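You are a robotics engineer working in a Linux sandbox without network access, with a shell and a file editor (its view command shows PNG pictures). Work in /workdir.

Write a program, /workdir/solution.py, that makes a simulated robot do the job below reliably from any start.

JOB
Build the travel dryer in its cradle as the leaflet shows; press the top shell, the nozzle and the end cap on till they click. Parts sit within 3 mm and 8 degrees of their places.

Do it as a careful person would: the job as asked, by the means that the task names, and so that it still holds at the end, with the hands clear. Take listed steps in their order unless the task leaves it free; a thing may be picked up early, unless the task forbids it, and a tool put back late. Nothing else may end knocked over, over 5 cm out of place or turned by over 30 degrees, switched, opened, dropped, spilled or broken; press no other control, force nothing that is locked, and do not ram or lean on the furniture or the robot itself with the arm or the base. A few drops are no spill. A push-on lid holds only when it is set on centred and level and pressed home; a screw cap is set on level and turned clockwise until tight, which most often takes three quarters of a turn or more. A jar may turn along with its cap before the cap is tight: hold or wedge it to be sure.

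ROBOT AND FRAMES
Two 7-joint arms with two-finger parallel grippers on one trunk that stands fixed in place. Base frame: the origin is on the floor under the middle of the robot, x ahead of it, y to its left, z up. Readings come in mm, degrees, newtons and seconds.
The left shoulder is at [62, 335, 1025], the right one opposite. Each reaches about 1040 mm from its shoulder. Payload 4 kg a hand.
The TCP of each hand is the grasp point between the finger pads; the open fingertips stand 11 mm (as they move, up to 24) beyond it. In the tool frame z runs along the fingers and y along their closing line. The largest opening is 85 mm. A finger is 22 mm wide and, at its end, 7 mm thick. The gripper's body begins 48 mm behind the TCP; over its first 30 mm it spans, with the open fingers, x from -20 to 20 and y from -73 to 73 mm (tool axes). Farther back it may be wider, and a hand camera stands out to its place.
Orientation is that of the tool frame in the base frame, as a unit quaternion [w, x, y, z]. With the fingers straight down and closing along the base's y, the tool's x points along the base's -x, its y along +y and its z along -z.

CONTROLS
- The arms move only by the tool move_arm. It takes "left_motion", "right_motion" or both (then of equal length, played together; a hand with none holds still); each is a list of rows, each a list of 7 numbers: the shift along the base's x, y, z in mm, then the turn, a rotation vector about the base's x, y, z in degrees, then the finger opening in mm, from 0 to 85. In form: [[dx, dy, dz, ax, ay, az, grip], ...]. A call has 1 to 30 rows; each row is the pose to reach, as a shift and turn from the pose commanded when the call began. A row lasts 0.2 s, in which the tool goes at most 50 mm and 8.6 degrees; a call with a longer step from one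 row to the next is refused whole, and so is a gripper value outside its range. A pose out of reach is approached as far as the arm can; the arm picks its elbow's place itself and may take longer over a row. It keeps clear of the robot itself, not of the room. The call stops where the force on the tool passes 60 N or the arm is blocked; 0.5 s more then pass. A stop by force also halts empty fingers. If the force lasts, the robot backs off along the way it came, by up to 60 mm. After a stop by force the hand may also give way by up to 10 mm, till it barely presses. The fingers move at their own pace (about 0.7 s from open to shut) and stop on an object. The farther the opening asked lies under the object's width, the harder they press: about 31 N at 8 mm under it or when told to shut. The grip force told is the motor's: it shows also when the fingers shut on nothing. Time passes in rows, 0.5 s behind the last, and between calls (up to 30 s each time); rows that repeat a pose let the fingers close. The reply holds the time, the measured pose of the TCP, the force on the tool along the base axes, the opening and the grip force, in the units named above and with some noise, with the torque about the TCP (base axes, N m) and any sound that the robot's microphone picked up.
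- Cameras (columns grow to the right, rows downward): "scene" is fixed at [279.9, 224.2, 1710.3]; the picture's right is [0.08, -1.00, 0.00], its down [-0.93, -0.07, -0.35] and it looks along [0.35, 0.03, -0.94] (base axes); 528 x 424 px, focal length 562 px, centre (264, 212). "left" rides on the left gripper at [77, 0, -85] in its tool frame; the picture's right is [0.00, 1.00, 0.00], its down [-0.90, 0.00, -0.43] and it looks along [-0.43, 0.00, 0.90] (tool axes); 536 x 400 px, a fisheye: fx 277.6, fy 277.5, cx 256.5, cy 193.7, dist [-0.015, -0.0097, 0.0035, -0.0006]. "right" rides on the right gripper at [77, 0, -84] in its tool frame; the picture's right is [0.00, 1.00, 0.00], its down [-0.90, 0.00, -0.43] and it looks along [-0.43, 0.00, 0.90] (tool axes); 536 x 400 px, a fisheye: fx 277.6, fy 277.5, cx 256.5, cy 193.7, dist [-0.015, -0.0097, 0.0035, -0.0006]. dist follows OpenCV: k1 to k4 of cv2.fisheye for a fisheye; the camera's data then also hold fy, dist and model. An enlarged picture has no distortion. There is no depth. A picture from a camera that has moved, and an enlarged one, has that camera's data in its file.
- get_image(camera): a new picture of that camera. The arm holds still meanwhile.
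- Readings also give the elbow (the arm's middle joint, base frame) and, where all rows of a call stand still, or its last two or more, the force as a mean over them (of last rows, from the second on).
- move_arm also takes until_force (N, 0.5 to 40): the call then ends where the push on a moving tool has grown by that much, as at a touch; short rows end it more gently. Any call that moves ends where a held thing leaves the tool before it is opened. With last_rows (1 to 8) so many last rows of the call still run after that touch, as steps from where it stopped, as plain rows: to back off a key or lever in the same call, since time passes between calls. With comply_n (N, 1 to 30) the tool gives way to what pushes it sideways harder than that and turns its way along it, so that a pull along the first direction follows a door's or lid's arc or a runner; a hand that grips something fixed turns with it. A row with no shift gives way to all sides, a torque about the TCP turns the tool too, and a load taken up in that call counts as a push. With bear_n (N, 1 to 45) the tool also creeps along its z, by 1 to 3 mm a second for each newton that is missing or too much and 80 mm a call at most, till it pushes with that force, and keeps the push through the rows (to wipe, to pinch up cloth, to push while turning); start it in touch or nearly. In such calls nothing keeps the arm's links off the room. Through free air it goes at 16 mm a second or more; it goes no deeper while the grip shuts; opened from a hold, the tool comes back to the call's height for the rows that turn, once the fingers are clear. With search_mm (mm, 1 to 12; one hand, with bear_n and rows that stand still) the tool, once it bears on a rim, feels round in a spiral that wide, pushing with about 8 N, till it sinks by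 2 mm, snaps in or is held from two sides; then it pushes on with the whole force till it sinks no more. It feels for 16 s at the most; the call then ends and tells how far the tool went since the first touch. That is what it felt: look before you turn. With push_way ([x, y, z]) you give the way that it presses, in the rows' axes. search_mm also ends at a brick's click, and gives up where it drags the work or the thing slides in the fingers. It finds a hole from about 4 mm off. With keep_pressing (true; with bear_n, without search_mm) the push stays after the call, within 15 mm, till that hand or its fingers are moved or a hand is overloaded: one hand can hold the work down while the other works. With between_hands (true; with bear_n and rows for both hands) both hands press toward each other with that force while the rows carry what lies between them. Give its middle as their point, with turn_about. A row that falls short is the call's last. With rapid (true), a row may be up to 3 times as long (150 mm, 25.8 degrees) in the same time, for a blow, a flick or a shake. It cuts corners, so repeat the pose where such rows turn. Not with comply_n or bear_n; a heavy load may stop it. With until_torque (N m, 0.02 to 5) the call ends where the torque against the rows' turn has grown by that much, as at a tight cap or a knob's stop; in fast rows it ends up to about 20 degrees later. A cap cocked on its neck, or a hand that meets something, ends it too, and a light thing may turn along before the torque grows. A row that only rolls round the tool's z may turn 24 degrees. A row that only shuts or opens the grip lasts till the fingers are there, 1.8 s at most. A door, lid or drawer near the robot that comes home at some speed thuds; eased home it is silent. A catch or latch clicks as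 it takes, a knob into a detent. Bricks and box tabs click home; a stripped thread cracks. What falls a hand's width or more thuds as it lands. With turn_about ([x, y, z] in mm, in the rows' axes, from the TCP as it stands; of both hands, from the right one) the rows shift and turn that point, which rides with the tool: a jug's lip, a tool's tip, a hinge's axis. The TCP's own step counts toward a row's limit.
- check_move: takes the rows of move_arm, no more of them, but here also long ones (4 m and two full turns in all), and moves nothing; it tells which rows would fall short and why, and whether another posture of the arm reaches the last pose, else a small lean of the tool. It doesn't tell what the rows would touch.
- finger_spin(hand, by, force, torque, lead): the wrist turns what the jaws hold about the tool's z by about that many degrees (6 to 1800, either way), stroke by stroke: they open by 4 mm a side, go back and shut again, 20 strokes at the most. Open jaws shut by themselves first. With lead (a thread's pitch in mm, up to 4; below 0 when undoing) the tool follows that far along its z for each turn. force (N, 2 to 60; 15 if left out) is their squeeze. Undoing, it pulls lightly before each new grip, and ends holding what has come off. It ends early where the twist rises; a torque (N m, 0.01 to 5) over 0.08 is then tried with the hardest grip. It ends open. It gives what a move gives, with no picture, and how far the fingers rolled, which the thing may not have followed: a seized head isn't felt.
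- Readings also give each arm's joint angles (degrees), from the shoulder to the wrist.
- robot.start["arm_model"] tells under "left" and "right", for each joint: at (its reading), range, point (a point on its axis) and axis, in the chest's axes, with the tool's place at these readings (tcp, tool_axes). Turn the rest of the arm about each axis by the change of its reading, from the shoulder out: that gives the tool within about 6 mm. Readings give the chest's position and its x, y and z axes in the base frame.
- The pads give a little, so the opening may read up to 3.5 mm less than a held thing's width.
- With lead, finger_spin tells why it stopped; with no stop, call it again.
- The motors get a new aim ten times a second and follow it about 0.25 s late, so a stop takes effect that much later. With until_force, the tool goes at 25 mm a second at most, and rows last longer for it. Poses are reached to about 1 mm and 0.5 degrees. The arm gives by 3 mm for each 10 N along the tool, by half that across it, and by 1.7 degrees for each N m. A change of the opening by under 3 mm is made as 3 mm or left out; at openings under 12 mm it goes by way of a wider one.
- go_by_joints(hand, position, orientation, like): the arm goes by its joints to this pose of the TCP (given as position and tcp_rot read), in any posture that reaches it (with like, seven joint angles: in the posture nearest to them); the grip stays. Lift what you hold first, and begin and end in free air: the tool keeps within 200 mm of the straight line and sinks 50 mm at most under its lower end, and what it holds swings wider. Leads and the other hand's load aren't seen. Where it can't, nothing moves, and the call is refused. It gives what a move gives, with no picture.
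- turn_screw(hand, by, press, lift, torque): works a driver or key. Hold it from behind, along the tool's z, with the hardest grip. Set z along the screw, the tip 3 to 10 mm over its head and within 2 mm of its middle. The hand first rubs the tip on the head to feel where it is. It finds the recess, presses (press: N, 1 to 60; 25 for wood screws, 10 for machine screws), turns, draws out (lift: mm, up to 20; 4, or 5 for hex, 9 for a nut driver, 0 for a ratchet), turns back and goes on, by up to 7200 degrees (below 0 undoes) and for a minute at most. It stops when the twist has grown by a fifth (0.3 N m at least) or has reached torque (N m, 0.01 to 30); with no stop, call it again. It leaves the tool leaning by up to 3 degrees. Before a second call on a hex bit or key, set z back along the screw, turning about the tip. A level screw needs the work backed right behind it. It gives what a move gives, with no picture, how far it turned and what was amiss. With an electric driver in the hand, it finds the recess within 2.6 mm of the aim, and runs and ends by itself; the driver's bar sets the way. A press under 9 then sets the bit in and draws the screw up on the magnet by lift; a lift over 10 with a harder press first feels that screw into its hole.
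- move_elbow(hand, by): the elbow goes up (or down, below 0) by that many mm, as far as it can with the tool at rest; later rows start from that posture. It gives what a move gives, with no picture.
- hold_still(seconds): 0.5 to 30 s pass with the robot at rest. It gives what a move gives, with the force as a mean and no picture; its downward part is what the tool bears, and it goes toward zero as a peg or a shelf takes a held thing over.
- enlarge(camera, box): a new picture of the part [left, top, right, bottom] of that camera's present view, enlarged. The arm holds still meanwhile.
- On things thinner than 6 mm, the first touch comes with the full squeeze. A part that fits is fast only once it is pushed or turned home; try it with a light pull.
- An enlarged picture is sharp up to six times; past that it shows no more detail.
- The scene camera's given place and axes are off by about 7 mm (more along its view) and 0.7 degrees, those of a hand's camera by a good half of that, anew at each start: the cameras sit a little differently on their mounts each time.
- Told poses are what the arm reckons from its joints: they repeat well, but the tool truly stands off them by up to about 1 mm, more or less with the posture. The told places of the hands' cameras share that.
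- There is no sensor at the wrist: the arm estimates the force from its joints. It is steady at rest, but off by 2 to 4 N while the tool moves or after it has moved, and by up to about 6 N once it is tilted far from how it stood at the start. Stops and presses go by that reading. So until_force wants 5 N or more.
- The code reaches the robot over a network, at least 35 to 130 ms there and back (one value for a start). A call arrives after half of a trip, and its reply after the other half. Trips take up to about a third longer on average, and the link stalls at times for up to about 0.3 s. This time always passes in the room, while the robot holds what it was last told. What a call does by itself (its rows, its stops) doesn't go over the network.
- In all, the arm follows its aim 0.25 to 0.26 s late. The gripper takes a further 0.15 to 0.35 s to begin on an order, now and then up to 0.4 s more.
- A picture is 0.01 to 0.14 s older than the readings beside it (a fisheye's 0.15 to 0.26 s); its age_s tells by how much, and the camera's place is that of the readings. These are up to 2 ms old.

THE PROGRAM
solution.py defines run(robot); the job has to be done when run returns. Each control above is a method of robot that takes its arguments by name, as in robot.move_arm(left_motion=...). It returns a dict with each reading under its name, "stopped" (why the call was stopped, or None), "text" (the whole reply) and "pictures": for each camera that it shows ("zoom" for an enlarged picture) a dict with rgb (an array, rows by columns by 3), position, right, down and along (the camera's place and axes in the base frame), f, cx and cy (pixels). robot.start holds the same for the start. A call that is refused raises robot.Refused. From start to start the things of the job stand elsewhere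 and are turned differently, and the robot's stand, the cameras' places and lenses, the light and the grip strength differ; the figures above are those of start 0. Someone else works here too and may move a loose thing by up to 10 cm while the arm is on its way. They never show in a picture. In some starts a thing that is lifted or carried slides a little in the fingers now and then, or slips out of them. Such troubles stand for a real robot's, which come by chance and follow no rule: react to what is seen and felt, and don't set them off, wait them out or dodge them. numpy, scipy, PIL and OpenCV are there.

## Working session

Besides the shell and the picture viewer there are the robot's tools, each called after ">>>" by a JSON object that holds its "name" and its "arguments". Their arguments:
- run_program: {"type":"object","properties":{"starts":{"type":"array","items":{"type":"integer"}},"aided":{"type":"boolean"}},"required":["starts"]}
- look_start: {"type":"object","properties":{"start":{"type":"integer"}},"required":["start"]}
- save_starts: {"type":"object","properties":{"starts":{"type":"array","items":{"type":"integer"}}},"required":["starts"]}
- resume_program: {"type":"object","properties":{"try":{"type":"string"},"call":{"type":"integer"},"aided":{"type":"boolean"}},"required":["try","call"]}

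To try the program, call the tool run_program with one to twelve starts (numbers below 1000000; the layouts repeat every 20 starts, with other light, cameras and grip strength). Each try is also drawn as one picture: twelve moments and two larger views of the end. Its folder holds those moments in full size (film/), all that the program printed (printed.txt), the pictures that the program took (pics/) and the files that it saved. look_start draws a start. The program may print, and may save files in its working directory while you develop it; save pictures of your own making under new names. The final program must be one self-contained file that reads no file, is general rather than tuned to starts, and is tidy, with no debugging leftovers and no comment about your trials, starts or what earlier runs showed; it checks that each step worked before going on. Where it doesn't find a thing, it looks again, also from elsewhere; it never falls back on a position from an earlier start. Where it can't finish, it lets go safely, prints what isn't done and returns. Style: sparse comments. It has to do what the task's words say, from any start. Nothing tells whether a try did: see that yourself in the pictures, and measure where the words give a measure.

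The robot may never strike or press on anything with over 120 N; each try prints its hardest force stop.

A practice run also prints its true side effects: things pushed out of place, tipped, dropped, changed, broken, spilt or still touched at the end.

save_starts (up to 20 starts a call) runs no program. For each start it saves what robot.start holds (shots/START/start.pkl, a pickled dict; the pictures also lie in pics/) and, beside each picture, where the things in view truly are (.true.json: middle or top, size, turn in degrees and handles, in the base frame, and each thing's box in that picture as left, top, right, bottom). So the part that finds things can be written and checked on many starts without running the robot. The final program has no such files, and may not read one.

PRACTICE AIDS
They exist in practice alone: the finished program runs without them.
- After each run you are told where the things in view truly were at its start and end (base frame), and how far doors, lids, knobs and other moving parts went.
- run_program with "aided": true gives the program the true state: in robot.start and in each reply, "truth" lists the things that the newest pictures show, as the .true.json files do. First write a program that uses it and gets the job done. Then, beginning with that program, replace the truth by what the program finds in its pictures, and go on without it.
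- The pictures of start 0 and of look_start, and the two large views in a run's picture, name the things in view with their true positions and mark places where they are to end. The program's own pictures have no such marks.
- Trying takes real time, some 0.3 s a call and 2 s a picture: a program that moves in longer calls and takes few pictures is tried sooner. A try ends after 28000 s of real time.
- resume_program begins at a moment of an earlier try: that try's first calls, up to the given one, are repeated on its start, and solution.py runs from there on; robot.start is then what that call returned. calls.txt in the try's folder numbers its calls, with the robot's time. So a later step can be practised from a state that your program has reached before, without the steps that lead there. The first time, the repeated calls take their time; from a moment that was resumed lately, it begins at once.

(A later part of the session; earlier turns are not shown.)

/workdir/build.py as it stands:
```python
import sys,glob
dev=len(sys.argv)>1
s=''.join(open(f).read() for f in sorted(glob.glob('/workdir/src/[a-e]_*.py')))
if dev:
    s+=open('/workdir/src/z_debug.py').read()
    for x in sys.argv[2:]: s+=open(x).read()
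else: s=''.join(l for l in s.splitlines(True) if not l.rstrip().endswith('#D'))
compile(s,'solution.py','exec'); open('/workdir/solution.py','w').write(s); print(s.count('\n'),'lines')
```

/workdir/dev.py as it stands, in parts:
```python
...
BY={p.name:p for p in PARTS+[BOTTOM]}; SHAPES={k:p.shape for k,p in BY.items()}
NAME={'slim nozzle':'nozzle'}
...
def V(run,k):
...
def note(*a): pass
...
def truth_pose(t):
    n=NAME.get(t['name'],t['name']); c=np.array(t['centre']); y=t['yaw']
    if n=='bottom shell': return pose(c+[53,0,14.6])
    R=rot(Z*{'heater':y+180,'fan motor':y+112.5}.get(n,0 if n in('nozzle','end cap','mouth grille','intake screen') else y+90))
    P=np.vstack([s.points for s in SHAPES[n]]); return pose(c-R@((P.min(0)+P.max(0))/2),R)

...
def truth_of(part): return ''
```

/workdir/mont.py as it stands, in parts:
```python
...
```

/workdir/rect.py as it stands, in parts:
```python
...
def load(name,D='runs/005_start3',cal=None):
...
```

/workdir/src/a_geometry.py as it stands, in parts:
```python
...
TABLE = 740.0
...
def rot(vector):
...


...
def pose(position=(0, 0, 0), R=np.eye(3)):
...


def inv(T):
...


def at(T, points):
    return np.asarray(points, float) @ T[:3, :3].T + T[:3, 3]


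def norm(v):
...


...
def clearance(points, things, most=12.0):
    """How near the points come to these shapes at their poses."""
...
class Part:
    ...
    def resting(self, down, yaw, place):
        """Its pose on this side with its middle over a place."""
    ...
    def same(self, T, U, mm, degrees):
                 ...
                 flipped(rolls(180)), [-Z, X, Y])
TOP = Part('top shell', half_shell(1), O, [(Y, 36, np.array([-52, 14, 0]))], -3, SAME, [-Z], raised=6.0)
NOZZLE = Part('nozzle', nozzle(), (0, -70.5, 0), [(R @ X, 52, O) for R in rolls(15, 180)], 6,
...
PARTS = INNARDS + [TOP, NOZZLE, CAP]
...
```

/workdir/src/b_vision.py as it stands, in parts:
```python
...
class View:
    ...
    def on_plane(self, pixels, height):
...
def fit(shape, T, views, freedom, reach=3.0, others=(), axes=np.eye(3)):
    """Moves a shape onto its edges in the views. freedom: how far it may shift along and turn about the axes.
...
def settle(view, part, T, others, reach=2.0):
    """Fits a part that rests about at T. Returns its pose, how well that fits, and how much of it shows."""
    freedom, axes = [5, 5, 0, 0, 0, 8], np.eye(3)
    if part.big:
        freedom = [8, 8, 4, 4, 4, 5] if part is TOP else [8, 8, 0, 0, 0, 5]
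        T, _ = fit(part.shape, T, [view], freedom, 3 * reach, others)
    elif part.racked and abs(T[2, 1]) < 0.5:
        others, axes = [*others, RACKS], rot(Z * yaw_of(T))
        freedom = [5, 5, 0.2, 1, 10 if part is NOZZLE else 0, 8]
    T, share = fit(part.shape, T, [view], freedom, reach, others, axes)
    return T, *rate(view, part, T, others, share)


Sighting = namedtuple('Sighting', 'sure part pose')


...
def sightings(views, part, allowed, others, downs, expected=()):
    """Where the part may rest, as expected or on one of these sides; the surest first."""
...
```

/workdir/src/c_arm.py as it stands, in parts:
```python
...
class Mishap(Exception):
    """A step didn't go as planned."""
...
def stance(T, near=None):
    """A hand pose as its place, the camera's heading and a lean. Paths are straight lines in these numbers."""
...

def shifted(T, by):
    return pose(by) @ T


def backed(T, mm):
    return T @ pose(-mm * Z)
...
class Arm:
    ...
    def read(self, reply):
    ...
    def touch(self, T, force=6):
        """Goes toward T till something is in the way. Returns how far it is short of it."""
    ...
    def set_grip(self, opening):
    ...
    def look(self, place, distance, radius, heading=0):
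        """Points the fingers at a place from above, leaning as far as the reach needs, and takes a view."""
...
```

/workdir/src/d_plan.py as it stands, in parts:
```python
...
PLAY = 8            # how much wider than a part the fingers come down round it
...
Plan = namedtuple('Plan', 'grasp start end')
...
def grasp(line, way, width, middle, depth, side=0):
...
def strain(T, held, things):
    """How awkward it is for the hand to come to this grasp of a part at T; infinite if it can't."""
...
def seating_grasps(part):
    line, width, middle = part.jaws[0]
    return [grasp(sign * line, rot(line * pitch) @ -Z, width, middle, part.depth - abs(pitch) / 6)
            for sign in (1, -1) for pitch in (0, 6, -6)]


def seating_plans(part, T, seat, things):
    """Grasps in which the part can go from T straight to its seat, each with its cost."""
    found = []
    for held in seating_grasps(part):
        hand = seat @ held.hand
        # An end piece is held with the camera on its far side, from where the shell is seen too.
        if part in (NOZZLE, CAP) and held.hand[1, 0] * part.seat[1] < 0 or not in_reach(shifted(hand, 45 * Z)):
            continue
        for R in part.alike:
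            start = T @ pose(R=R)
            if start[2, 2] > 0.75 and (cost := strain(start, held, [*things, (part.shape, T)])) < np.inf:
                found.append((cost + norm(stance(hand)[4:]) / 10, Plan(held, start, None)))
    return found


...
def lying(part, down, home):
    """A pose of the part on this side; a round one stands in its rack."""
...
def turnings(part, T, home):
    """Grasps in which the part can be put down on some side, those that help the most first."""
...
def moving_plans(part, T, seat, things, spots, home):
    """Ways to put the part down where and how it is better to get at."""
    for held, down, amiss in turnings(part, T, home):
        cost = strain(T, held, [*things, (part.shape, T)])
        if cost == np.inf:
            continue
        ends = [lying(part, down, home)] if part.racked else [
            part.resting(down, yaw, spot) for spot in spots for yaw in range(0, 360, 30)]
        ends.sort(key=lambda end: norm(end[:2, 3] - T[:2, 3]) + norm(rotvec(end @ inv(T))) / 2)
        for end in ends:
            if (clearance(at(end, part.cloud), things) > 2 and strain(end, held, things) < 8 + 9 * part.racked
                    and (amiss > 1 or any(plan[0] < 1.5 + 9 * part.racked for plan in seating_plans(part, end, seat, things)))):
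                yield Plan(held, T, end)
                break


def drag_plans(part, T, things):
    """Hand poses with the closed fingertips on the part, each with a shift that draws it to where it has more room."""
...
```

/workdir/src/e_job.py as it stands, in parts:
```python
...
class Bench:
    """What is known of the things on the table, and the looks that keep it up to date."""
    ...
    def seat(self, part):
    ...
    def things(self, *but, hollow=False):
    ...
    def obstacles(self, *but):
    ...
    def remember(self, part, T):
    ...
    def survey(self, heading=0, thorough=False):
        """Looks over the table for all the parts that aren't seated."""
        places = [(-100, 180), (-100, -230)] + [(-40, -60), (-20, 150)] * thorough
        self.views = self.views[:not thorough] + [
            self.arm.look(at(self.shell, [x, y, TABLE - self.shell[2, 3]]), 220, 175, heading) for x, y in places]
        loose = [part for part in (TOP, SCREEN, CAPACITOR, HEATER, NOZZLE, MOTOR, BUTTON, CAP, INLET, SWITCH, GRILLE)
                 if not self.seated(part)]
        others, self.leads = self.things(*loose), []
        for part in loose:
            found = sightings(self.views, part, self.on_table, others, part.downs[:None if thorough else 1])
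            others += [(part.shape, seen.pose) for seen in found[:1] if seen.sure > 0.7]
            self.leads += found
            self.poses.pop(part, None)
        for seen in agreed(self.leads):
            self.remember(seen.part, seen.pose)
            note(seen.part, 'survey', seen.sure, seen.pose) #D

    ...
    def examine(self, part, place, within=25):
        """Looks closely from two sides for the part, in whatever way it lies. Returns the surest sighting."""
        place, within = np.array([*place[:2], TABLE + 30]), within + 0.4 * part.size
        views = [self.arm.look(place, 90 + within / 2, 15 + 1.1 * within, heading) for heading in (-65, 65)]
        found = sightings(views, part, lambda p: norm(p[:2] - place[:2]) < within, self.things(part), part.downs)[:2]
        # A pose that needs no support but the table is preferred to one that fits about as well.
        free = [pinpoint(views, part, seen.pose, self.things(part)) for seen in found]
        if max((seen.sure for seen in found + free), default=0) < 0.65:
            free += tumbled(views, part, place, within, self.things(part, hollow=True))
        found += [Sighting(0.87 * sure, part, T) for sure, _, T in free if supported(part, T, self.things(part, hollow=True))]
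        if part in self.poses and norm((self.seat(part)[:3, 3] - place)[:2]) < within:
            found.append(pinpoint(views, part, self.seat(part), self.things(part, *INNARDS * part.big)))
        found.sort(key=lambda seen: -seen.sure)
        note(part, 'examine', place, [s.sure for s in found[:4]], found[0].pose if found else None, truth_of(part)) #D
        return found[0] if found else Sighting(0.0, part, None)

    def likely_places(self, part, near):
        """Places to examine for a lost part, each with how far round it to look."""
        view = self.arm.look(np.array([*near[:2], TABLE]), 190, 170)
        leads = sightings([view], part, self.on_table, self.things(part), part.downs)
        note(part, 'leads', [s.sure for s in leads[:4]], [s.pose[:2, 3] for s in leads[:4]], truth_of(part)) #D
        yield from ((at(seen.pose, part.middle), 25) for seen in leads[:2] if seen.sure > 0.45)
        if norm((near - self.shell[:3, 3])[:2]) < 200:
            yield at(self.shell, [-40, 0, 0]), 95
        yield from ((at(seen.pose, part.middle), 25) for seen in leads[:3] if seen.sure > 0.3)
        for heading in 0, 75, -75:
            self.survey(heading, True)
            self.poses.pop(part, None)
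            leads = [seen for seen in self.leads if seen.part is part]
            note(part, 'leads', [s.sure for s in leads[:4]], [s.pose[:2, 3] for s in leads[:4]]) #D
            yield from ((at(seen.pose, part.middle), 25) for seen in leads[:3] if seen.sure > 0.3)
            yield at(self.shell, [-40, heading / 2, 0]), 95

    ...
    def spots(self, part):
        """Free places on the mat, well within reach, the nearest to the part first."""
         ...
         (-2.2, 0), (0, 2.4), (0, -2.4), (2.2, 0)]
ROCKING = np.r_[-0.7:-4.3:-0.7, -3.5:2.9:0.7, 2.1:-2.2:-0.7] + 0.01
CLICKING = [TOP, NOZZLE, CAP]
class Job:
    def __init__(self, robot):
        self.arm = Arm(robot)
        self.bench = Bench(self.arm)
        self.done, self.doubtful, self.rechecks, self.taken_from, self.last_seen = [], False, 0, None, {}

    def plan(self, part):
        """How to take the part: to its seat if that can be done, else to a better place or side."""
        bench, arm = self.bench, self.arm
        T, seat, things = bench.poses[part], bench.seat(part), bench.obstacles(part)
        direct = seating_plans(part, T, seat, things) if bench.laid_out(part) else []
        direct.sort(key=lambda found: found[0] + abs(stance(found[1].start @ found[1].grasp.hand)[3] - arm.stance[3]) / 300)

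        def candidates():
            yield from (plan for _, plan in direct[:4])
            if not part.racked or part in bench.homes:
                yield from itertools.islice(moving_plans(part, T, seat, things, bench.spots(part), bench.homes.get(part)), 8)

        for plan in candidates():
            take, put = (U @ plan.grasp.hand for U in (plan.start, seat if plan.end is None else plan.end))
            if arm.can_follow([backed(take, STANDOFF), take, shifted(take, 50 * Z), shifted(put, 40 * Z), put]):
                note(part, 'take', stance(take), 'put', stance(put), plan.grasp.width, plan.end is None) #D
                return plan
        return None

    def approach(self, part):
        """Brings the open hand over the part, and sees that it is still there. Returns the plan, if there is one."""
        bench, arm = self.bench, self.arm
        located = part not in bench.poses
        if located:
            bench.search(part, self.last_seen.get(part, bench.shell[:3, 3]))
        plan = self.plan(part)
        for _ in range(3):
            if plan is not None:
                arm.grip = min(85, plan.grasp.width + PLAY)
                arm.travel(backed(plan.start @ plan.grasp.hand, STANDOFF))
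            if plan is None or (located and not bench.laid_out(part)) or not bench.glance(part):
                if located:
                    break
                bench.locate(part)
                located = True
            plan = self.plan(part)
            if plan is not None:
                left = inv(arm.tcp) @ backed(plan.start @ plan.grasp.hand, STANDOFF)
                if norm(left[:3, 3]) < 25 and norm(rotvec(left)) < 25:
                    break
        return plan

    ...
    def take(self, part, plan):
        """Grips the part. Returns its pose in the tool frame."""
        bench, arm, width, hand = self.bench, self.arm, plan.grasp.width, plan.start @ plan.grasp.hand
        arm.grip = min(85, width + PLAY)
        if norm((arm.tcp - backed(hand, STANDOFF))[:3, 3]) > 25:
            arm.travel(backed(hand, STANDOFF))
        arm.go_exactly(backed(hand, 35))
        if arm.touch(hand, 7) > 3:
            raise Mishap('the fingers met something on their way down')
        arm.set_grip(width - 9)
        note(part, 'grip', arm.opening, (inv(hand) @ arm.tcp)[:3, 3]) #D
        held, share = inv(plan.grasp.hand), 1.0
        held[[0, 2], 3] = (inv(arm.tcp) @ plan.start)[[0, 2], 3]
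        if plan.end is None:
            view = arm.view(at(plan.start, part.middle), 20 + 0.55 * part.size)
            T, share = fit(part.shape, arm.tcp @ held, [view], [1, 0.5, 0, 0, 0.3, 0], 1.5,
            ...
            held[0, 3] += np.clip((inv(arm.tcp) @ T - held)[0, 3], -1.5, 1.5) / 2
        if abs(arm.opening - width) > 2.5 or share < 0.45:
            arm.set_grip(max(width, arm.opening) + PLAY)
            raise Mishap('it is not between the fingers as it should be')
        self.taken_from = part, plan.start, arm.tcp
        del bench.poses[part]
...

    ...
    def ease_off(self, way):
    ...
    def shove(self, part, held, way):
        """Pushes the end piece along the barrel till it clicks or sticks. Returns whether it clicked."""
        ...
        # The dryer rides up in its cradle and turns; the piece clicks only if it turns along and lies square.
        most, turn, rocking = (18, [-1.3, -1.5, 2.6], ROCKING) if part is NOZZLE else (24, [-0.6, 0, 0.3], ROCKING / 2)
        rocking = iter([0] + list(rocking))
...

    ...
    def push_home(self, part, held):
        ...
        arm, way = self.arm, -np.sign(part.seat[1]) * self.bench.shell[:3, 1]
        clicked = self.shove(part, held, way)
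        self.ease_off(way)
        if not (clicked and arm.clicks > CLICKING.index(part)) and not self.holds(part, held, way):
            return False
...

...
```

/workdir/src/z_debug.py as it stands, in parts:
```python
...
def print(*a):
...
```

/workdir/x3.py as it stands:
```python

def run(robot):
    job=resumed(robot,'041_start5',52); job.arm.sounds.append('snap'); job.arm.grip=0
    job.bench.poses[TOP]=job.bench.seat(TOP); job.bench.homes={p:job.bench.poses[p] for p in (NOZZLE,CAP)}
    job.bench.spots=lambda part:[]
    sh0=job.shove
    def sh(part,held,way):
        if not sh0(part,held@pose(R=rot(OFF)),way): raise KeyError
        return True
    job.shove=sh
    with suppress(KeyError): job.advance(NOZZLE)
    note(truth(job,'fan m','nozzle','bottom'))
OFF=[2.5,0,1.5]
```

View /workdir/v/q.png

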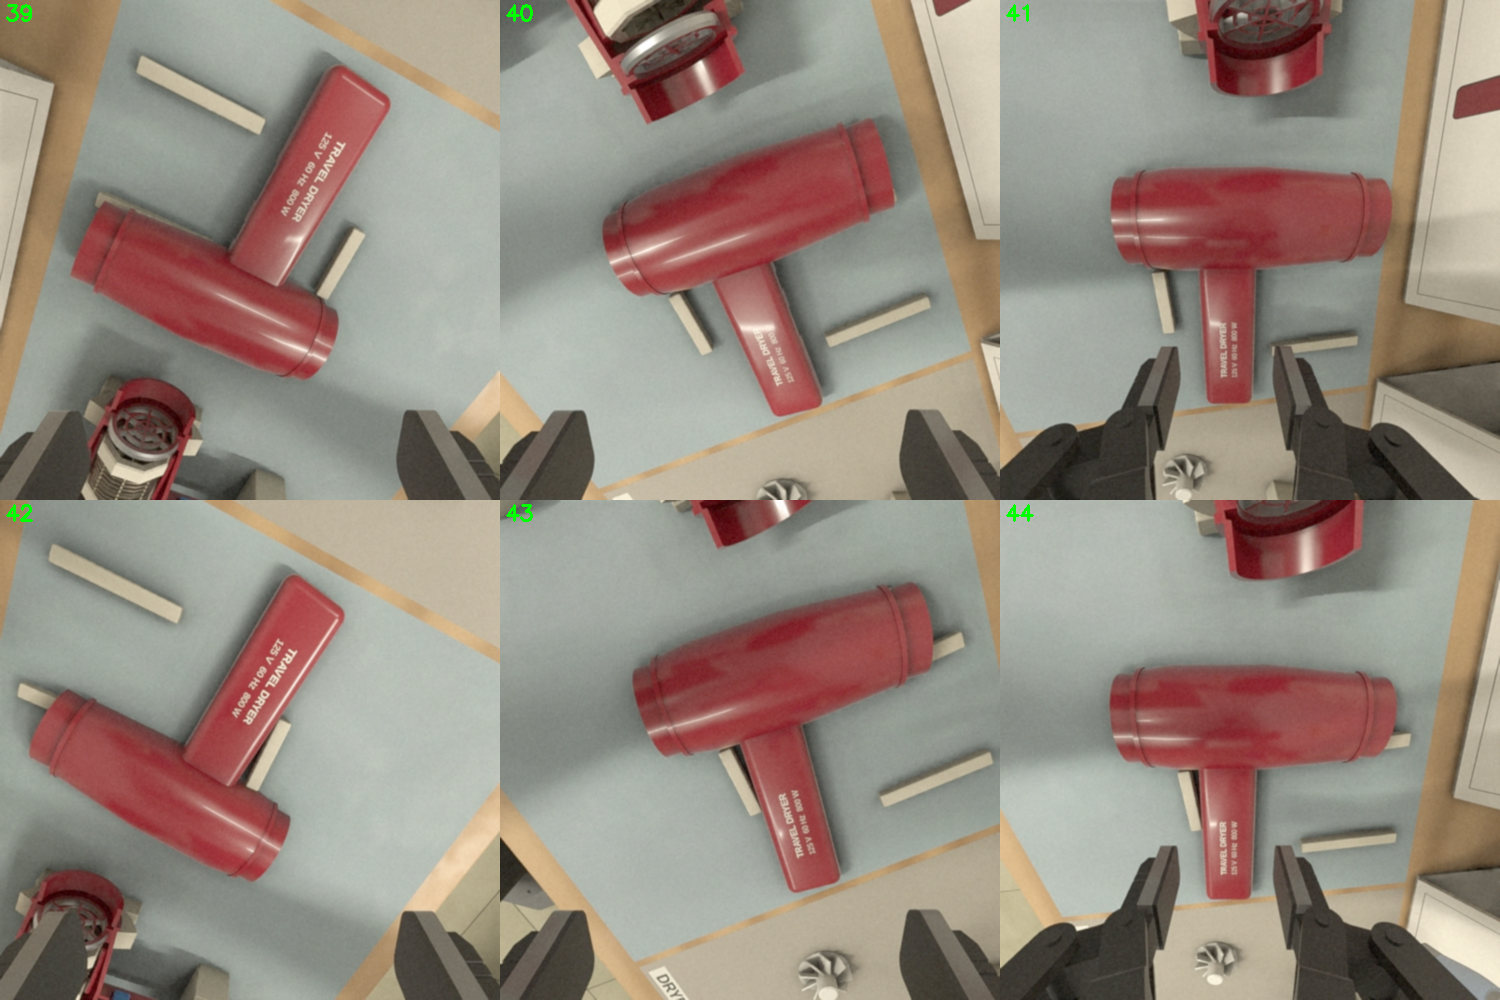

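```bash
cd /workdir && cat > cov.py <<'E'
exec(open('dev.py').read())
import json
for k in (1,3,4):
    v=V('041_start3',k); h,w=v.rgb.shape[:2]
    px=np.array([[0,0],[w/2,0],[w,0],[w,h/2],[w,h],[w/2,h],[0,h],[0,h/2]])
    S=V('041_start3',4).shell
    print(k,(w,h),round(v.grain,2),stance(v.tcp).round(),at(inv(S),v.on_plane(px,TABLE+20))[:,:2].round().tolist())
pts=[]
for n in range(20):
    T=json.load(open(glob.glob(f'shots/{n}/pics/*scene*.true.json')[0])); T=T if isinstance(T,list) else T.get('things',T)
    d={t['name']:t for t in T}
    o=np.array(d['bottom shell']['centre'])+[53,0,0]
    pts+=[(NAME.get(k,k),n,*(np.array(t['centre'])-o)[:2]) for k,t in d.items() if NAME.get(k,k) in BY and k!='bottom shell']
im=np.full((760,500,3),255,np.uint8)
for nm,n,x,y in pts: cv2.putText(im,nm.split()[-1][:2],(int(x+300),int(330-y)),0,.4,(0,0,0),1)
for k,c in ((1,(255,0,0)),(3,(0,0,255)),(4,(0,160,0))):
    v=V('041_start3',k); h,w=v.rgb.shape[:2]
    q=at(inv(S),v.on_plane(np.array([[0,0],[w,0],[w,h],[0,h]]),TABLE+20))
    cv2.polylines(im,[np.stack([q[:,0]+300,330-q[:,1]],1).astype(np.int32)],True,c)
cv2.imwrite('v/q.png',im)
E
python3 cov.py
```

```text
1 (536, 536) 0.86 [680. 301. 960.  -0.  -0.   0.   0.] [[129.0, 211.0], [128.0, 6.0], [128.0, -201.0], [-90.0, -294.0], [-673.0, -545.0], [-664.0, 7.0], [-656.0, 549.0], [-86.0, 304.0]]
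3 (536, 536) 1.3 [644. 473. 961.   0.  -0.   0.   0.] [[80.0, 328.0], [79.0, 180.0], [79.0, 32.0], [-64.0, -11.0], [-325.0, -90.0], [-325.0, 179.0], [-325.0, 450.0], [-63.0, 371.0]]
4 (536, 536) 1.3 [644.  62. 960.  -0.  -0.   0.   0.] [[82.0, -85.0], [80.0, -232.0], [79.0, -380.0], [-65.0, -421.0], [-326.0, -496.0], [-322.0, -227.0], [-319.0, 41.0], [-61.0, -40.0]]Traceback (most recent call last):
  File "/workdir/cov.py", line 12, in <module>
    o=np.array(d['bottom shell']['centre'])+[53,0,0]
               ~^^^^^^^^^^^^^^^^
KeyError: 'bottom shell'
```

View /workdir/v/q.png

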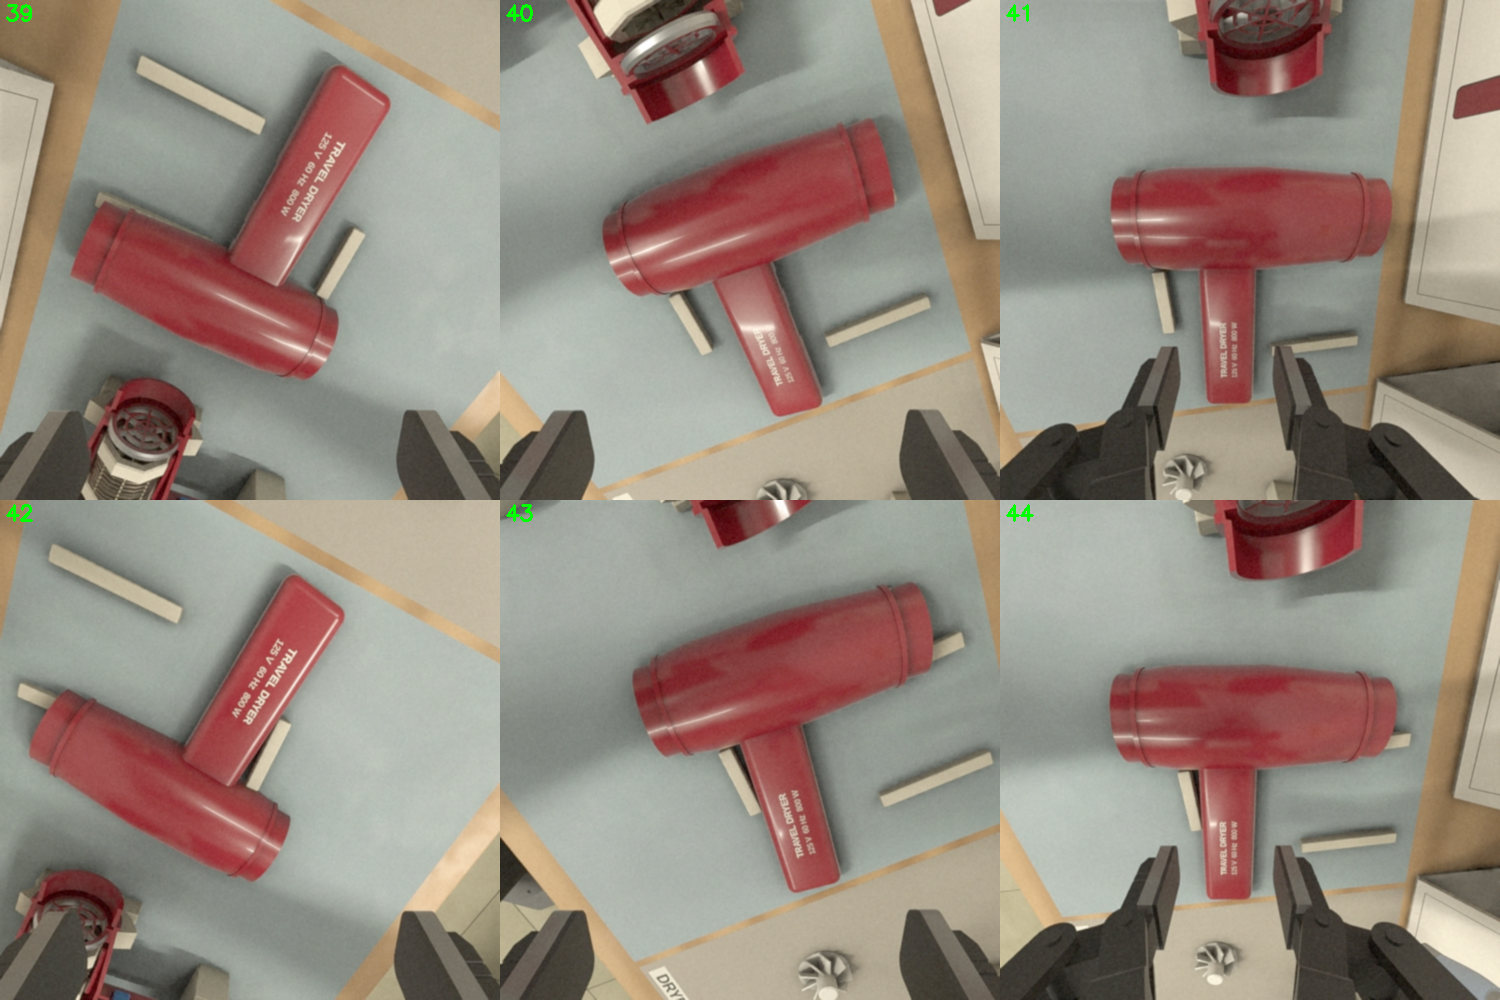

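```bash
cd /workdir && cp -r src src_050 && cat > ed.py <<'E'
def sub(f,a,b):
    p='/workdir/src/'+[x for x in __import__('os').listdir('/workdir/src') if x.startswith(f+'_')][0]; s=open(p).read()
    assert s.count(a)==1,(s.count(a),a); open(p,'w').write(s.replace(a,b))
E
python3 - <<'E'
from ed import sub
sub('a',"[(Y, 36, np.array([-52, 14, 0]))], -3,","[(Y, 36, np.array([x, 14, 0])) for x in (-52, -76, -100)], -3,\n          ")
sub('b',"""    T, share = fit(part.shape, T, [view], freedom, reach, others, axes)
    return T,""","""    T, share = fit(part.shape, T, [view], freedom, reach, others, axes)
    if part is TOP:
        # One view tells little of the distance; it lies on the table or on its low rails.
        height, sight = at(T, part.points)[:, 2].min() - TABLE, (T - view.camera)[:3, 3]
        T = shifted(T, sight * (np.clip(height, 0, part.raised) - height) / sight[2])
    return T,""")
sub('c','''def shifted(T, by):
    return pose(by) @ T


''','')
sub('a','''def at(T, points):''','''def shifted(T, by):
    return pose(by) @ T


def at(T, points):''')
sub('d','''    line, width, middle = part.jaws[0]
    return [grasp(sign * line, rot(line * pitch) @ -Z, width, middle, part.depth - abs(pitch) / 6)
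            for sign in (1, -1) for pitch in (0, 6, -6)]''','''    return [grasp(sign * line, rot(line * pitch) @ -Z, width, middle, part.depth - abs(pitch) / 6)
            for line, width, middle in part.jaws if line @ part.jaws[0][0] > 0.999 for sign in (1, -1) for pitch in (0, 6, -6)]''')
sub('d',"found.append((cost + norm(stance(hand)[4:]) / 10, Plan(held, start, None)))",
 "off_centre = abs(held.hand[0, 3] - part.jaws[0][2][0]) * part.big\n                found.append((cost + norm(stance(hand)[4:]) / 10 + off_centre / 20, Plan(held, start, None)))")
sub('d','''    for held, down, amiss in turnings(part, T, home):
        cost = strain(T, held, [*things, (part.shape, T)])
        if cost == np.inf:
            continue
''','''    @cache
    def next_grasps(down, amiss):
        options = itertools.islice(turnings(part, lying(part, np.array(down), home), home), 6)
        return [held for held, _, left in options if left < amiss - 1]

    def leads_on(end, down, amiss):
        if amiss < 1:
            return any(cost < 1.5 + 9 * part.racked for cost, _ in seating_plans(part, end, seat, things))
        return any(strain(end, held, things) < 8 + 9 * part.racked for held in next_grasps(tuple(down), amiss))

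    for held, down, amiss in turnings(part, T, home):
        if strain(T, held, [*things, (part.shape, T)]) == np.inf or amiss > 1 and not next_grasps(tuple(down), amiss):
            continue
''')
sub('d','''                    and (amiss > 1 or any(plan[0] < 1.5 + 9 * part.racked for plan in seating_plans(part, end, seat, things)))):''','''                    and leads_on(end, down, amiss)):''')
sub('e',"places = [(-100, 180), (-100, -230)] + [(-40, -60), (-20, 150)] * thorough","places = [(-55, 165), (-55, -40), (-55, -240)] + [(-140, -150), (-140, 100)] * thorough")
sub('e','''        found.sort(key=lambda seen: -seen.sure)
        note(part, 'examine\'''','''        if part in self.poses:
            found = [seen._replace(sure=seen.sure * (1.25 if part.same(seen.pose, self.poses[part], 4, 10) else 1)) for seen in found]
        found.sort(key=lambda seen: -seen.sure)
        note(part, 'examine\'''')
sub('e','''        view = self.arm.look(np.array([*near[:2], TABLE]), 190, 170)
        leads = sightings([view], part, self.on_table, self.things(part), part.downs)
        note(part, 'leads', [s.sure for s in leads[:4]], [s.pose[:2, 3] for s in leads[:4]], truth_of(part)) #D
        yield from ((at(seen.pose, part.middle), 25) for seen in leads[:2] if seen.sure > 0.45)
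        if norm((near - self.shell[:3, 3])[:2]) < 200:
            yield at(self.shell, [-40, 0, 0]), 95
        yield from ((at(seen.pose, part.middle), 25) for seen in leads[:3] if seen.sure > 0.3)
''','''        if near is not None:
            view = self.arm.look(np.array([*near[:2], TABLE]), 190, 170)
            leads = sightings([view], part, self.on_table, self.things(part), part.downs)
            note(part, 'leads', [s.sure for s in leads[:4]], [s.pose[:2, 3] for s in leads[:4]], truth_of(part)) #D
            yield from ((at(seen.pose, part.middle), 25) for seen in leads[:2] if seen.sure > 0.45)
            if norm((near - self.shell[:3, 3])[:2]) < 200:
                yield at(self.shell, [-40, 0, 0]), 95
            yield from ((at(seen.pose, part.middle), 25) for seen in leads[:3] if seen.sure > 0.3)
''')
sub('e',"self.last_seen.get(part, bench.shell[:3, 3])","self.last_seen.get(part)")
sub('e',"ROCKING = np.r_[-0.7:-4.3:-0.7, -3.5:2.9:0.7, 2.1:-2.2:-0.7] + 0.01","ROCKING = np.array([1, 2, 3, 1.5, -0.1, -1.2, -2.4, -1, 0.5, 2, 3.3, 4.5, 3, 1.5, -0.1, -1.5, -2.6, -3.6, -2, -0.5])")
sub('e',"(24, [-0.6, 0, 0.3], ROCKING / 2)","(24, [-0.6, 0, 0.3], -0.6 * ROCKING)")
sub('e','''        clicked = self.shove(part, held, way)
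        self.ease_off(way)
''','''        for _ in range(2):
            clicked = self.shove(part, held, way)
            self.ease_off(way)
            if clicked:
                break
''')
sub('e','''        self.done, self.doubtful, self.rechecks, self.taken_from, self.last_seen = [], False, 0, None, {}
''','''        self.done, self.doubtful, self.rechecks = [], False, 0
        self.taken_from, self.last_seen, self.missed = None, {}, []

    def misses(self, plan):
        """How often the fingers have failed in much the same grasp."""
        hand = plan.start @ plan.grasp.hand
        return sum(norm((hand - U)[:3, 3]) < 10 and min(abs(np.diag(inv(U) @ hand))) > 0.92 for U in self.missed)
''')
sub('e','''        direct.sort(key=lambda found: found[0] + abs(stance(found[1].start @ found[1].grasp.hand)[3] - arm.stance[3]) / 300)

        def candidates():
            yield from (plan for _, plan in direct[:4])
            if not part.racked or part in bench.homes:
                yield from itertools.islice(moving_plans(part, T, seat, things, bench.spots(part), bench.homes.get(part)), 8)

        for plan in candidates():
''','''        direct.sort(key=lambda found: found[0] + 5 * self.misses(found[1])
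                    + abs(stance(found[1].start @ found[1].grasp.hand)[3] - arm.stance[3]) / 300)

        def candidates():
            yield from (plan for _, plan in direct[:4])
            if not part.racked or part in bench.homes:
                yield from moving_plans(part, T, seat, things, bench.spots(part), bench.homes.get(part))

        for plan in itertools.islice((plan for plan in candidates() if self.misses(plan) < 2), 12):
''')
sub('e','''        if arm.touch(hand, 7) > 3:
            raise''','''        self.missed.append(hand)
        if arm.touch(hand, 7) > 3:
            raise''')
sub('e','''share < 0.45:
            arm.set_grip(max(width, arm.opening) + PLAY)
            raise Mishap('it is not between the fingers as it should be')
''','''share < 0.45 - 0.1 * part.big:
            arm.set_grip(max(width, arm.opening) + PLAY)
            raise Mishap('it is not between the fingers as it should be')
        self.missed.clear()
''')
E
cat > tp.py <<'E'
import sys,time,json
exec(open('dev.py').read())
rng=np.random.default_rng(int(sys.argv[1]))
class FA:
    stance=np.zeros(7)
    def can_follow(s,ps): return all(map(in_reach,ps))
runs=['041_start3','041_start5','041_start36','041_start22','041_start28','041_start34']
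stats=Counter()
for it in range(int(sys.argv[2])):
    run=runs[it%6]; v=V(run,7); job=Job.__new__(Job); job.arm=FA(); job.missed=[]; b=job.bench=Bench(job.arm); b.shell=v.shell; b.poses=dict(V(run,5).poses or V(run,6).poses or v.poses); b.views=[V(run,k) for k in (1,3,4)]
    for p in list(b.poses): b.remember(p,b.poses[p])
    part=PARTS[rng.integers(11)]
    if part is TOP or part not in b.poses: continue
    for p in PARTS[:PARTS.index(part)]: b.poses[p]=b.seat(p)
    p0=b.poses[part][:3,3]; down=part.alike[rng.integers(len(part.alike))]@part.downs[rng.integers(len(part.downs))]
    for _ in range(200):
        place=p0+(b.seat(part)[:3,3]-p0)*rng.random()+rng.normal(0,25,3)
        T=part.resting(down,rng.random()*360,place)
        if clearance(at(T,part.cloud),b.obstacles(part))>0.5: break
    else: continue
    b.poses[part]=T; out=[]; t=time.time(); c=clearance(at(T,part.cloud),b.obstacles(part),60)
    for step in range(8):
        plan=job.plan(part)
        if plan is None:
            d=next(drag_plans(part,b.poses[part],b.obstacles(part)),None)
            if d is None: out.append('STUCK'); break
            out.append('drag'); b.poses[part]=shifted(b.poses[part],d[1])
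        elif plan.end is None: out.append('seat'); break
        else: out.append('move'); b.poses[part]=plan.end
    stats[len(out),out[-1]]+=1
    if len(out)>3 or out[-1]!='seat' or 'drag' in out or time.time()-t>15: print(run,part.name,down.round(1),at(inv(b.shell),T[:3,3]).round(),round(c),' '.join(out),round(time.time()-t),'s',flush=True)
print(stats)
E
(OMP_NUM_THREADS=1 timeout 3000 python3 tp.py 1 150 > tp1.txt 2>&1 &) ; sed -i 's/^OFF=.*/OFF=[2.5,0,1.5]/; s/if not sh0(part,held@pose(R=rot(OFF)),way): raise KeyError/return sh0(part,held@pose(R=rot(OFF)),way)/; /^        return True$/d' x3.py; sed -i "s/note(truth(job,'fan m','nozzle','bottom'))/note(truth(job,'fan m','nozzle','bottom','top'))/" x3.py; python3 build.py dev x3.py; sleep 20; cat tp1.txt
```

```text
1651 lines
041_start28 mouth grille [ 0. -1. -0.] [-33.  -4. -43.] 10 STUCK 2 s
041_start3 intake screen [0. 1. 0.] [-54. 200. -43.] 45 drag move seat 3 s
041_start5 mouth grille [0. 1. 0.] [-50.  -5. -43.] 9 drag drag move seat 4 s
```

>>> {"name": "resume_program", "arguments": {"try": "041_start5", "call": 295, "aided": true}}

```text
start 5: the program ran to its end; ended at 483 s after 49 calls; force stops 0; side effects: none; picture: runs/051_start5/film.png
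truly, at the start (base frame, mm): heater middle [794.0, 542.0, 760.0], turned -171.0 degrees; fan motor middle [784.0, 610.0, 760.0], turned -96.0 degrees; mouth grille middle [682.0, 520.0, 761.0], turned 0.0 degrees; intake screen middle [682.0, 600.0, 764.0], turned 0.0 degrees; cold shot button middle [573.0, 418.0, 750.0], turned -72.0 degrees; switch block middle [604.0, 254.0, 750.0], turned 74.0 degrees; capacitor middle [590.0, 100.0, 750.0], turned 131.0 degrees; cord inlet middle [565.0, 197.0, 750.0], turned 96.0 degrees; top shell middle [734.0, 195.0, 763.0], turned -92.0 degrees; slim nozzle middle [596.0, 510.0, 766.0], turned 90.0 degrees; end cap middle [595.0, 611.0, 769.0], turned 180.0 degrees; new fan middle [668.0, 47.0, 752.0], turned -90.0 degrees; filter cap middle [728.0, -88.0, 884.0], turned -25.0 degrees; blow-dryer body middle [750.0, -42.0, 813.0], turned -25.0 degrees
truly, at the end (base frame, mm): heater middle [743.0, 371.0, 786.0], turned 85.0 degrees; mouth grille middle [743.0, 340.0, 785.0], turned 42.0 degrees; cold shot button middle [700.0, 401.0, 785.0], turned -90.0 degrees; switch block middle [672.0, 400.0, 785.0], turned -90.0 degrees; top shell middle [690.0, 394.0, 801.0], turned -90.0 degrees; slim nozzle middle [743.0, 306.0, 788.0], turned -83.0 degrees; end cap middle [595.0, 611.0, 769.0], turned 180.0 degrees; bottom shell middle [690.0, 393.0, 771.0], turned -90.0 degrees; travel dryer leaflet middle [935.0, 395.0, 873.0], turned -90.0 degrees; new fan middle [668.0, 47.0, 752.0], turned -90.0 degrees; blow-dryer body middle [750.0, -42.0, 813.0], turned -25.0 degrees; filter cap middle [728.0, -88.0, 884.0], turned -25.0 degrees
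```

```bash
cd /workdir && cut -c1-150 runs/051_*/log.txt | tail -32; cat tp1.txt
```

```text
420s c6 p1 nozzle take [596.4 524.8 780.8 -90.3 0.00 -0.00 0.00] put [742.9 322.0 800.1 -90.3 0.00 -0.00 0.00] 52 True
428s c11 p1 nozzle grip 52.5 [-0.35 -0.00 0.16]
428s c12 p2 nozzle in hand 0.92 [0.62 -0.07 0.00]
434s c16 p3 nozzle slid 0.16 0.89
438s c19 p3 nozzle enter 0 0 8.7 [1.9 -7.6 -1.7]
439s c20 p3 nozzle push 5.1 [0.90 -7.3 -0.20] [0.87 -0.65 0.63] 0 [snap]
440s c21 p3 nozzle push 4.4 [2.1 -9.2 0.30] [-0.42 -0.63 0.96] 0 [snap]
440s c22 p3 nozzle push 3.7 [3.3 -11.6 0.00] [-0.99 -0.86 1.1] 0 [snap]
441s c23 p3 nozzle push 2.7 [4.1 -14.0 0.30] [-1.3 -1.0 1.9] 0 [snap]
442s c24 p3 nozzle push 2.0 [3.4 -17.0 0.70] [-1.2 -1.2 2.3] 0 [snap]
442s c25 p3 nozzle push 1.2 [4.7 -19.4 0.90] [-1.7 -1.6 2.2] 0 [snap]
444s c26 p3 nozzle push -2.3 [3.5 -15.9 0.30] [0.13 -1.8 3.1] 1.0 [snap]
445s c27 p3 nozzle push -2.6 [4.8 -19.8 0.60] [-1.6 -1.7 3.2] 0 [snap]
447s c28 p3 nozzle push -2.2 [3.4 -19.2 1.1] [-0.27 -1.6 2.1] 2.0 [snap]
449s c29 p3 nozzle push -2.7 [5.7 -18.3 -0.20] [1.4 -1.5 2.4] 3.0 [snap]
451s c30 p3 nozzle push -2.7 [6.4 -17.7 -0.60] [0.30 -1.3 2.8] 1.5 [snap]
453s c31 p3 nozzle push -3.0 [5.2 -20.4 0.90] [-1.4 -1.4 2.7] -0.10 [snap]
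455s c32 p3 nozzle push -3.0 [6.3 -20.8 0.90] [-2.4 -1.5 2.4] -1.2 [snap]
457s c33 p3 nozzle push -3.6 [7.1 -21.2 1.7] [-3.6 -1.4 2.8] -2.4 [snap]
459s c34 p3 nozzle push -3.3 [6.5 -20.3 2.4] [-2.7 -1.5 2.7] -1.0 [snap]
461s c35 p3 nozzle push -3.4 [6.6 -20.7 0.80] [-0.92 -1.6 2.4] 0.50 [snap]
463s c36 p3 nozzle push -3.6 [6.5 -20.6 1.0] [0.38 -1.6 2.9] 2.0 [snap]
465s c37 p3 nozzle push -3.5 [5.8 -22.1 1.3] [1.7 -1.6 2.3] 3.3 [snap]
467s c38 p3 nozzle push -3.1 [5.7 -21.6 0.00] [3.2 -1.5 2.4] 4.5 [snap]
469s c39 p3 nozzle push -3.7 [5.8 -21.0 1.5] [1.9 -1.3 3.1] 3.0 [snap]
471s c40 p3 nozzle push -3.3 [5.6 -20.9 1.1] [0.46 -1.2 2.5] 1.5 [snap]
473s c41 p3 nozzle push -3.6 [6.6 -21.2 0.60] [-1.1 -1.9 2.7] -0.10 [snap]
475s c42 p3 nozzle push -3.5 [6.7 -20.9 0.10] [-2.5 -1.1 2.4] -1.5 [snap]
476s c43 p3 nozzle push -3.5 [5.8 -20.1 2.3] [-3.8 -1.5 2.3] -2.6 [snap]
478s c44 p3   ! None : snap [746.0 328.0 803.0 -88.8] 52.5 
478s c44 p3 nozzle push -3.5 [6.7 -19.4 0.10] [-5.2 -1.6 3.0] -3.6 [snap snap]
483s c49 p3 top sh [690, 394, 801] -90 0 | slim n [743, 306, 788] -83 84 | bottom [690, 393, 771] -90 0
041_start28 mouth grille [ 0. -1. -0.] [-33.  -4. -43.] 10 STUCK 2 s
041_start3 intake screen [0. 1. 0.] [-54. 200. -43.] 45 drag move seat 3 s
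041_start5 mouth grille [0. 1. 0.] [-50.  -5. -43.] 9 drag drag move seat 4 s
041_start28 mouth grille [0. 1. 0.] [-20.  -2. -43.] 10 STUCK 2 s
041_start5 cold shot button [1. 0. 0.] [-64.   7. -39.] 15 STUCK 3 s
041_start22 cord inlet [0. 0. 1.] [-62.  33. -35.] 9 drag move move seat 6 s
041_start34 capacitor [-1.  0.  0.] [-38.  12. -39.] 10 STUCK 3 s
041_start5 mouth grille [ 0.3  0.  -1. ] [-68.  49. -24.] 5 drag seat 37 s
041_start28 cold shot button [-0.  0.  1.] [-45.  18. -35.] 3 STUCK 4 s
041_start34 mouth grille [0. 1. 0.] [-67. 116. -43.] 34 drag drag drag drag drag drag drag drag 15 s
041_start36 mouth grille [-0. -1.  0.] [-94. 108. -43.] 12 drag drag drag drag move seat 8 s
041_start28 mouth grille [ 0. -1.  0.] [ -2.  16. -43.] 6 STUCK 2 s
041_start5 mouth grille [-0. -1.  0.] [-61.  65. -43.] 1 drag drag drag drag drag drag drag drag 14 s
041_start22 mouth grille [0. 1. 0.] [-58.  88. -43.] 11 drag drag drag drag move seat 8 s
041_start34 intake screen [ 0. -1. -0.] [-37. 206. -43.] 13 drag move seat 3 s
041_start22 cord inlet [0. 0. 1.] [ 52.  -4. -35.] 16 move move move seat 2 s
041_start34 capacitor [ 0.  0. -1.] [-77. -20. -35.] 5 drag seat 3 s
041_start5 capacitor [-1.  0.  0.] [-104. -156.  -39.] 5 move move move move move move move move 4 s
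041_start36 cold shot button [-0.  0.  1.] [-31.   6. -35.] 3 STUCK 4 s
041_start22 cord inlet [ 0.  0. -1.] [-77.   9. -35.] 6 STUCK 4 s
041_start3 mouth grille [0. 1. 0.] [-71. 148. -43.] 33 drag drag drag move seat 6 s
041_start36 intake screen [0. 1. 0.] [-51. 170. -43.] 17 drag drag drag drag drag drag drag drag 16 s
Counter({(2, 'seat'): 68, (1, 'seat'): 33, (3, 'seat'): 12, (1, 'STUCK'): 8, (4, 'seat'): 3, (8, 'drag'): 3, (6, 'seat'): 2, (8, 'move'): 1, (5, 'seat'): 1})
```

```bash
cd /workdir && for r in 042 043 044 045 046 047 048 049; do echo == $r; grep -E "slim n|snap \[" runs/${r}_*/log.txt | cut -c1-210 | awk 'NR<=3 || /None/ {print} {l=$0} END{print l}' | uniq | head -6; done; grep -hE "nozzle push.*snap snap\]" runs/04[01]_*/log.txt | cut -c1-100
```

```text
== 042
437s c19 p3 nozzle enter 0 0 8.9 fan mo [743, 419, 786] 29 90 | top sh [690, 393, 801] -90 0 | slim n [743, 298, 786] -44 89 | bottom [690, 393, 771] -90 0
438s c21 p3 nozzle push 5.5 [1.5 -7.6 -1.0] [-0.40 -0.24 0.42] fan mo [743, 420, 786] 78 90 | top sh [690, 393, 801] -90 0 | slim n [743, 302, 786] -48 89 | bottom [690, 393, 771] -90 0
438s c23 p3 nozzle push 4.7 [2.4 -10.2 -1.6] [-0.57 -0.08 0.74] fan mo [743, 420, 786] -46 90 | top sh [690, 394, 801] -90 0 | slim n [744, 302, 787] -65 89 | bottom [690, 393, 771] -90 0
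444s c34 p3   ! None : snap [746.1 324.9 803.6 -88.1] 52.5 
449s c40 p3 after True fan mo [743, 419, 786] 92 90 | slim n [744, 305, 787] -90 88 | bottom [690, 393, 771] -90 0
== 043
444s c26 p3 released slim n [743, 302, 783] 92 97 | end ca [595, 611, 769] 180 90 | bottom [690, 393, 771] -90 0
449s c30 p3 touch [5.4 -0.22 -0.67] [0.90 -3.1 -1.2] slim n [743, 302, 783] 92 97 | end ca [595, 611, 769] 180 90 | bottom [690, 393, 771] -90 0
449s c32 p3 push [0.30 -5.5 1.3] [1.0 -5.6 -1.4] [snap] slim n [743, 302, 783] 93 96 | end ca [595, 611, 769] 180 90 | bottom [690, 393, 771] -90 0
511s c102 p6 off fan mo [743, 418, 786] -86 90 | slim n [717, 283, 759] 69 121 | end ca [753, 503, 751] 56 180 | bottom [690, 392, 771] -90 0
== 044
440s c21 p3 bear 10 4.1 [1.5 -4.1 1.1] [1.8 -8.1 -1.4] [0.07 -0.08 0.00] [-0.16 -0.32 -0.39] [snap] slim n [744, 303, 787] -153 89 | end ca [595, 611, 769] 180 90 | bottom [691, 394, 771] -89 0
443s c23 p3 bear 14 1.8 [2.6 -1.8 2.4] [-1.0 -13.0 0.50] [0.02 -0.13 -0.07] [-0.81 -0.16 -0.39] [snap] slim n [746, 305, 789] -144 88 | end ca [595, 611, 769] 180 90 | bottom [691, 394, 772] -89 1
445s c25 p3 bear 17 -2.4 [4.5 2.4 4.6] [0.90 -15.7 1.0] [0.03 -0.15 0.09] [-0.89 -0.41 -0.39] [snap] slim n [747, 309, 791] -139 88 | end ca [595, 611, 769] 180 90 | bottom [692, 395, 773] -88 2
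507s c79 p3 bear 26 -5.2 [6.6 5.2 6.8] [-0.30 -25.7 0.60] [-0.23 -0.20 0.40] [-2.3 -0.98 1.2] [snap] slim n [750, 312, 794] -117 87 | end ca [595, 611, 769] 180 90 | bottom [693, 396, 774] -86 3
== 045
439s c22 p3 nozzle push 3.3 [1.9 1.4] [4.1 -8.6 -1.4] [0.17 -0.00 -0.07] [1.2 -0.24 -0.23] [snap] slim n [745, 304, 788] 163 92 | bottom [691, 394, 772] -89 1
442s c26 p3 nozzle push -0.58 [3.4 3.4] [7.8 -15.2 -0.90] [0.25 -0.00 -0.05] [2.2 -0.56 -0.72] [snap] slim n [746, 307, 789] 151 93 | bottom [691, 395, 773] -88 2
444s c30 p3 nozzle push -3.4 [4.5 3.1] [8.6 -19.6 -0.70] [0.19 -0.00 0.24] [4.1 -0.72 0.42] [snap] slim n [747, 310, 789] 138 95 | bottom [691, 395, 773] -87 2
451s c42 p3 nozzle push -4.7 [4.4 2.5] [7.8 -21.6 -1.8] [0.10 -0.00 -0.05] [5.2 -0.80 2.1] [snap] slim n [748, 311, 788] 133 96 | bottom [691, 396, 774] -86 3
== 046
440s c23 p3 nozzle push 2.7 [1.8 1.6] [4.2 -11.3 0.10] [-0.34 5.3 0.82] [0.00 6.0 0.00] [snap] slim n [745, 304, 787] 173 91 | bottom [691, 394, 771] -89 1
443s c28 p3 nozzle push -2.6 [3.3 4.2] [9.4 -20.4 -0.30] [-0.74 4.3 1.8] [0.00 6.0 0.00] [snap] slim n [747, 309, 789] 178 90 | bottom [691, 395, 773] -88 2
446s c33 p3 nozzle push -2.7 [3.2 4.2] [7.8 -18.9 2.2] [-0.49 2.1 1.9] [0.00 3.6 0.00] [snap] slim n [747, 310, 789] 163 91 | bottom [691, 395, 773] -87 2
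456s c48 p3 nozzle push -3.3 [3.4 3.0] [3.9 -21.3 1.5] [-0.32 -1.1 1.9] [0.00 0.60 0.00] [snap] slim n [747, 310, 788] 28 91 | bottom [690, 396, 773] -87 3
== 047
441s c23 p3 nozzle push 4.3 [1.1 0.90] [1.5 -12.1 -0.10] [-5.1 -0.25 0.25] [-5.0 0.00 0.00] [snap] slim n [744, 303, 788] -82 85 | bottom [691, 393, 771] -90 0
444s c28 p3 nozzle push -2.1 [3.7 4.2] [3.3 -19.9 2.9] [-5.7 -1.6 1.6] [-5.0 0.00 0.00] [snap] slim n [747, 309, 791] -69 85 | bottom [692, 394, 772] -88 2
447s c33 p3 nozzle push -3.5 [4.4 3.9] [4.4 -19.3 1.2] [-3.2 -2.2 2.4] [-2.6 0.00 0.00] [snap] slim n [748, 311, 790] -43 87 | bottom [691, 395, 773] -87 2
449s c36 p3   ! None : snap [746.8 326.4 803.0 -87.8] 52.5 
== 048
453s c35 p3 nozzle push -3.2 [3.9 2.0] [5.5 -16.5 0.50] [-4.5 -0.98 2.4] [-4.0 0.00 0.00] [snap] slim n [747, 310, 790] -14 88 | bottom [691, 395, 773] -87 2
459s c44 p3 nozzle push -1.1 [1.5 -0.80] [2.4 -7.5 -0.10] [-0.16 0.16 0.90] [-0.63 0.00 0.17] [snap] slim n [745, 308, 786] 25 93 | bottom [690, 394, 772] -89 1
465s c53 p3 nozzle push -2.6 [1.9 -0.40] [6.1 -8.7 -0.80] [1.2 0.08 2.2] [1.6 0.00 0.14] [snap] slim n [745, 309, 786] 37 94 | bottom [690, 395, 773] -88 2
478s c71 p3 nozzle push -2.5 [2.1 0.30] [3.1 -7.4 -1.2] [1.3 -0.16 2.4] [1.4 0.00 1.4] [snap] slim n [746, 310, 787] 37 94 | bottom [690, 395, 773] -88 2
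== 049
443s c25 p3   ! None : snap [746.8 325.3 804.2 -87.7] 52.5 
448s c30 p3 slim n [744, 306, 785] 73 93 | bottom [690, 393, 771] -90 0
406s c293 p47 nozzle push -2.4 [6.4 -13.5 -1.4] [-0.73 -0.73 2.5] [snap snap]
442s c344 p50 nozzle push -4.8 [7.9 -14.9 3.4] [-1.4 -0.73 2.8] [snap snap]
377s c270 p46 nozzle push -4.2 [6.7 -14.2 -2.5] [-1.1 -1.1 3.0] [snap snap]
430s c352 p46 nozzle push -3.3 [7.9 -14.1 0.80] [-0.97 -0.81 2.5] [snap snap]
503s c338 p60 nozzle push -1.9 [8.3 -19.1 1.4] [-1.3 -0.97 2.2] [snap snap]
397s c307 p49 nozzle push -4.4 [9.3 -16.3 1.0] [-1.5 -1.1 2.8] [snap snap]
385s c287 p49 nozzle push -4.5 [10.3 -15.0 2.0] [-0.73 -1.1 3.0] [snap snap]
386s c290 p45 nozzle push -3.3 [7.5 -13.8 1.9] [-1.1 -1.1 2.7] [snap snap]
444s c296 p56 nozzle push -3.5 [8.3 -13.0 2.9] [-1.1 -0.65 2.4] [snap snap]
372s c287 p47 nozzle push -3.5 [8.3 -13.8 0.40] [-1.1 -0.73 2.3] [snap snap]
546s c436 p58 nozzle push -4.8 [6.3 -17.2 0.10] [-1.2 -0.89 3.0] [snap snap]
```

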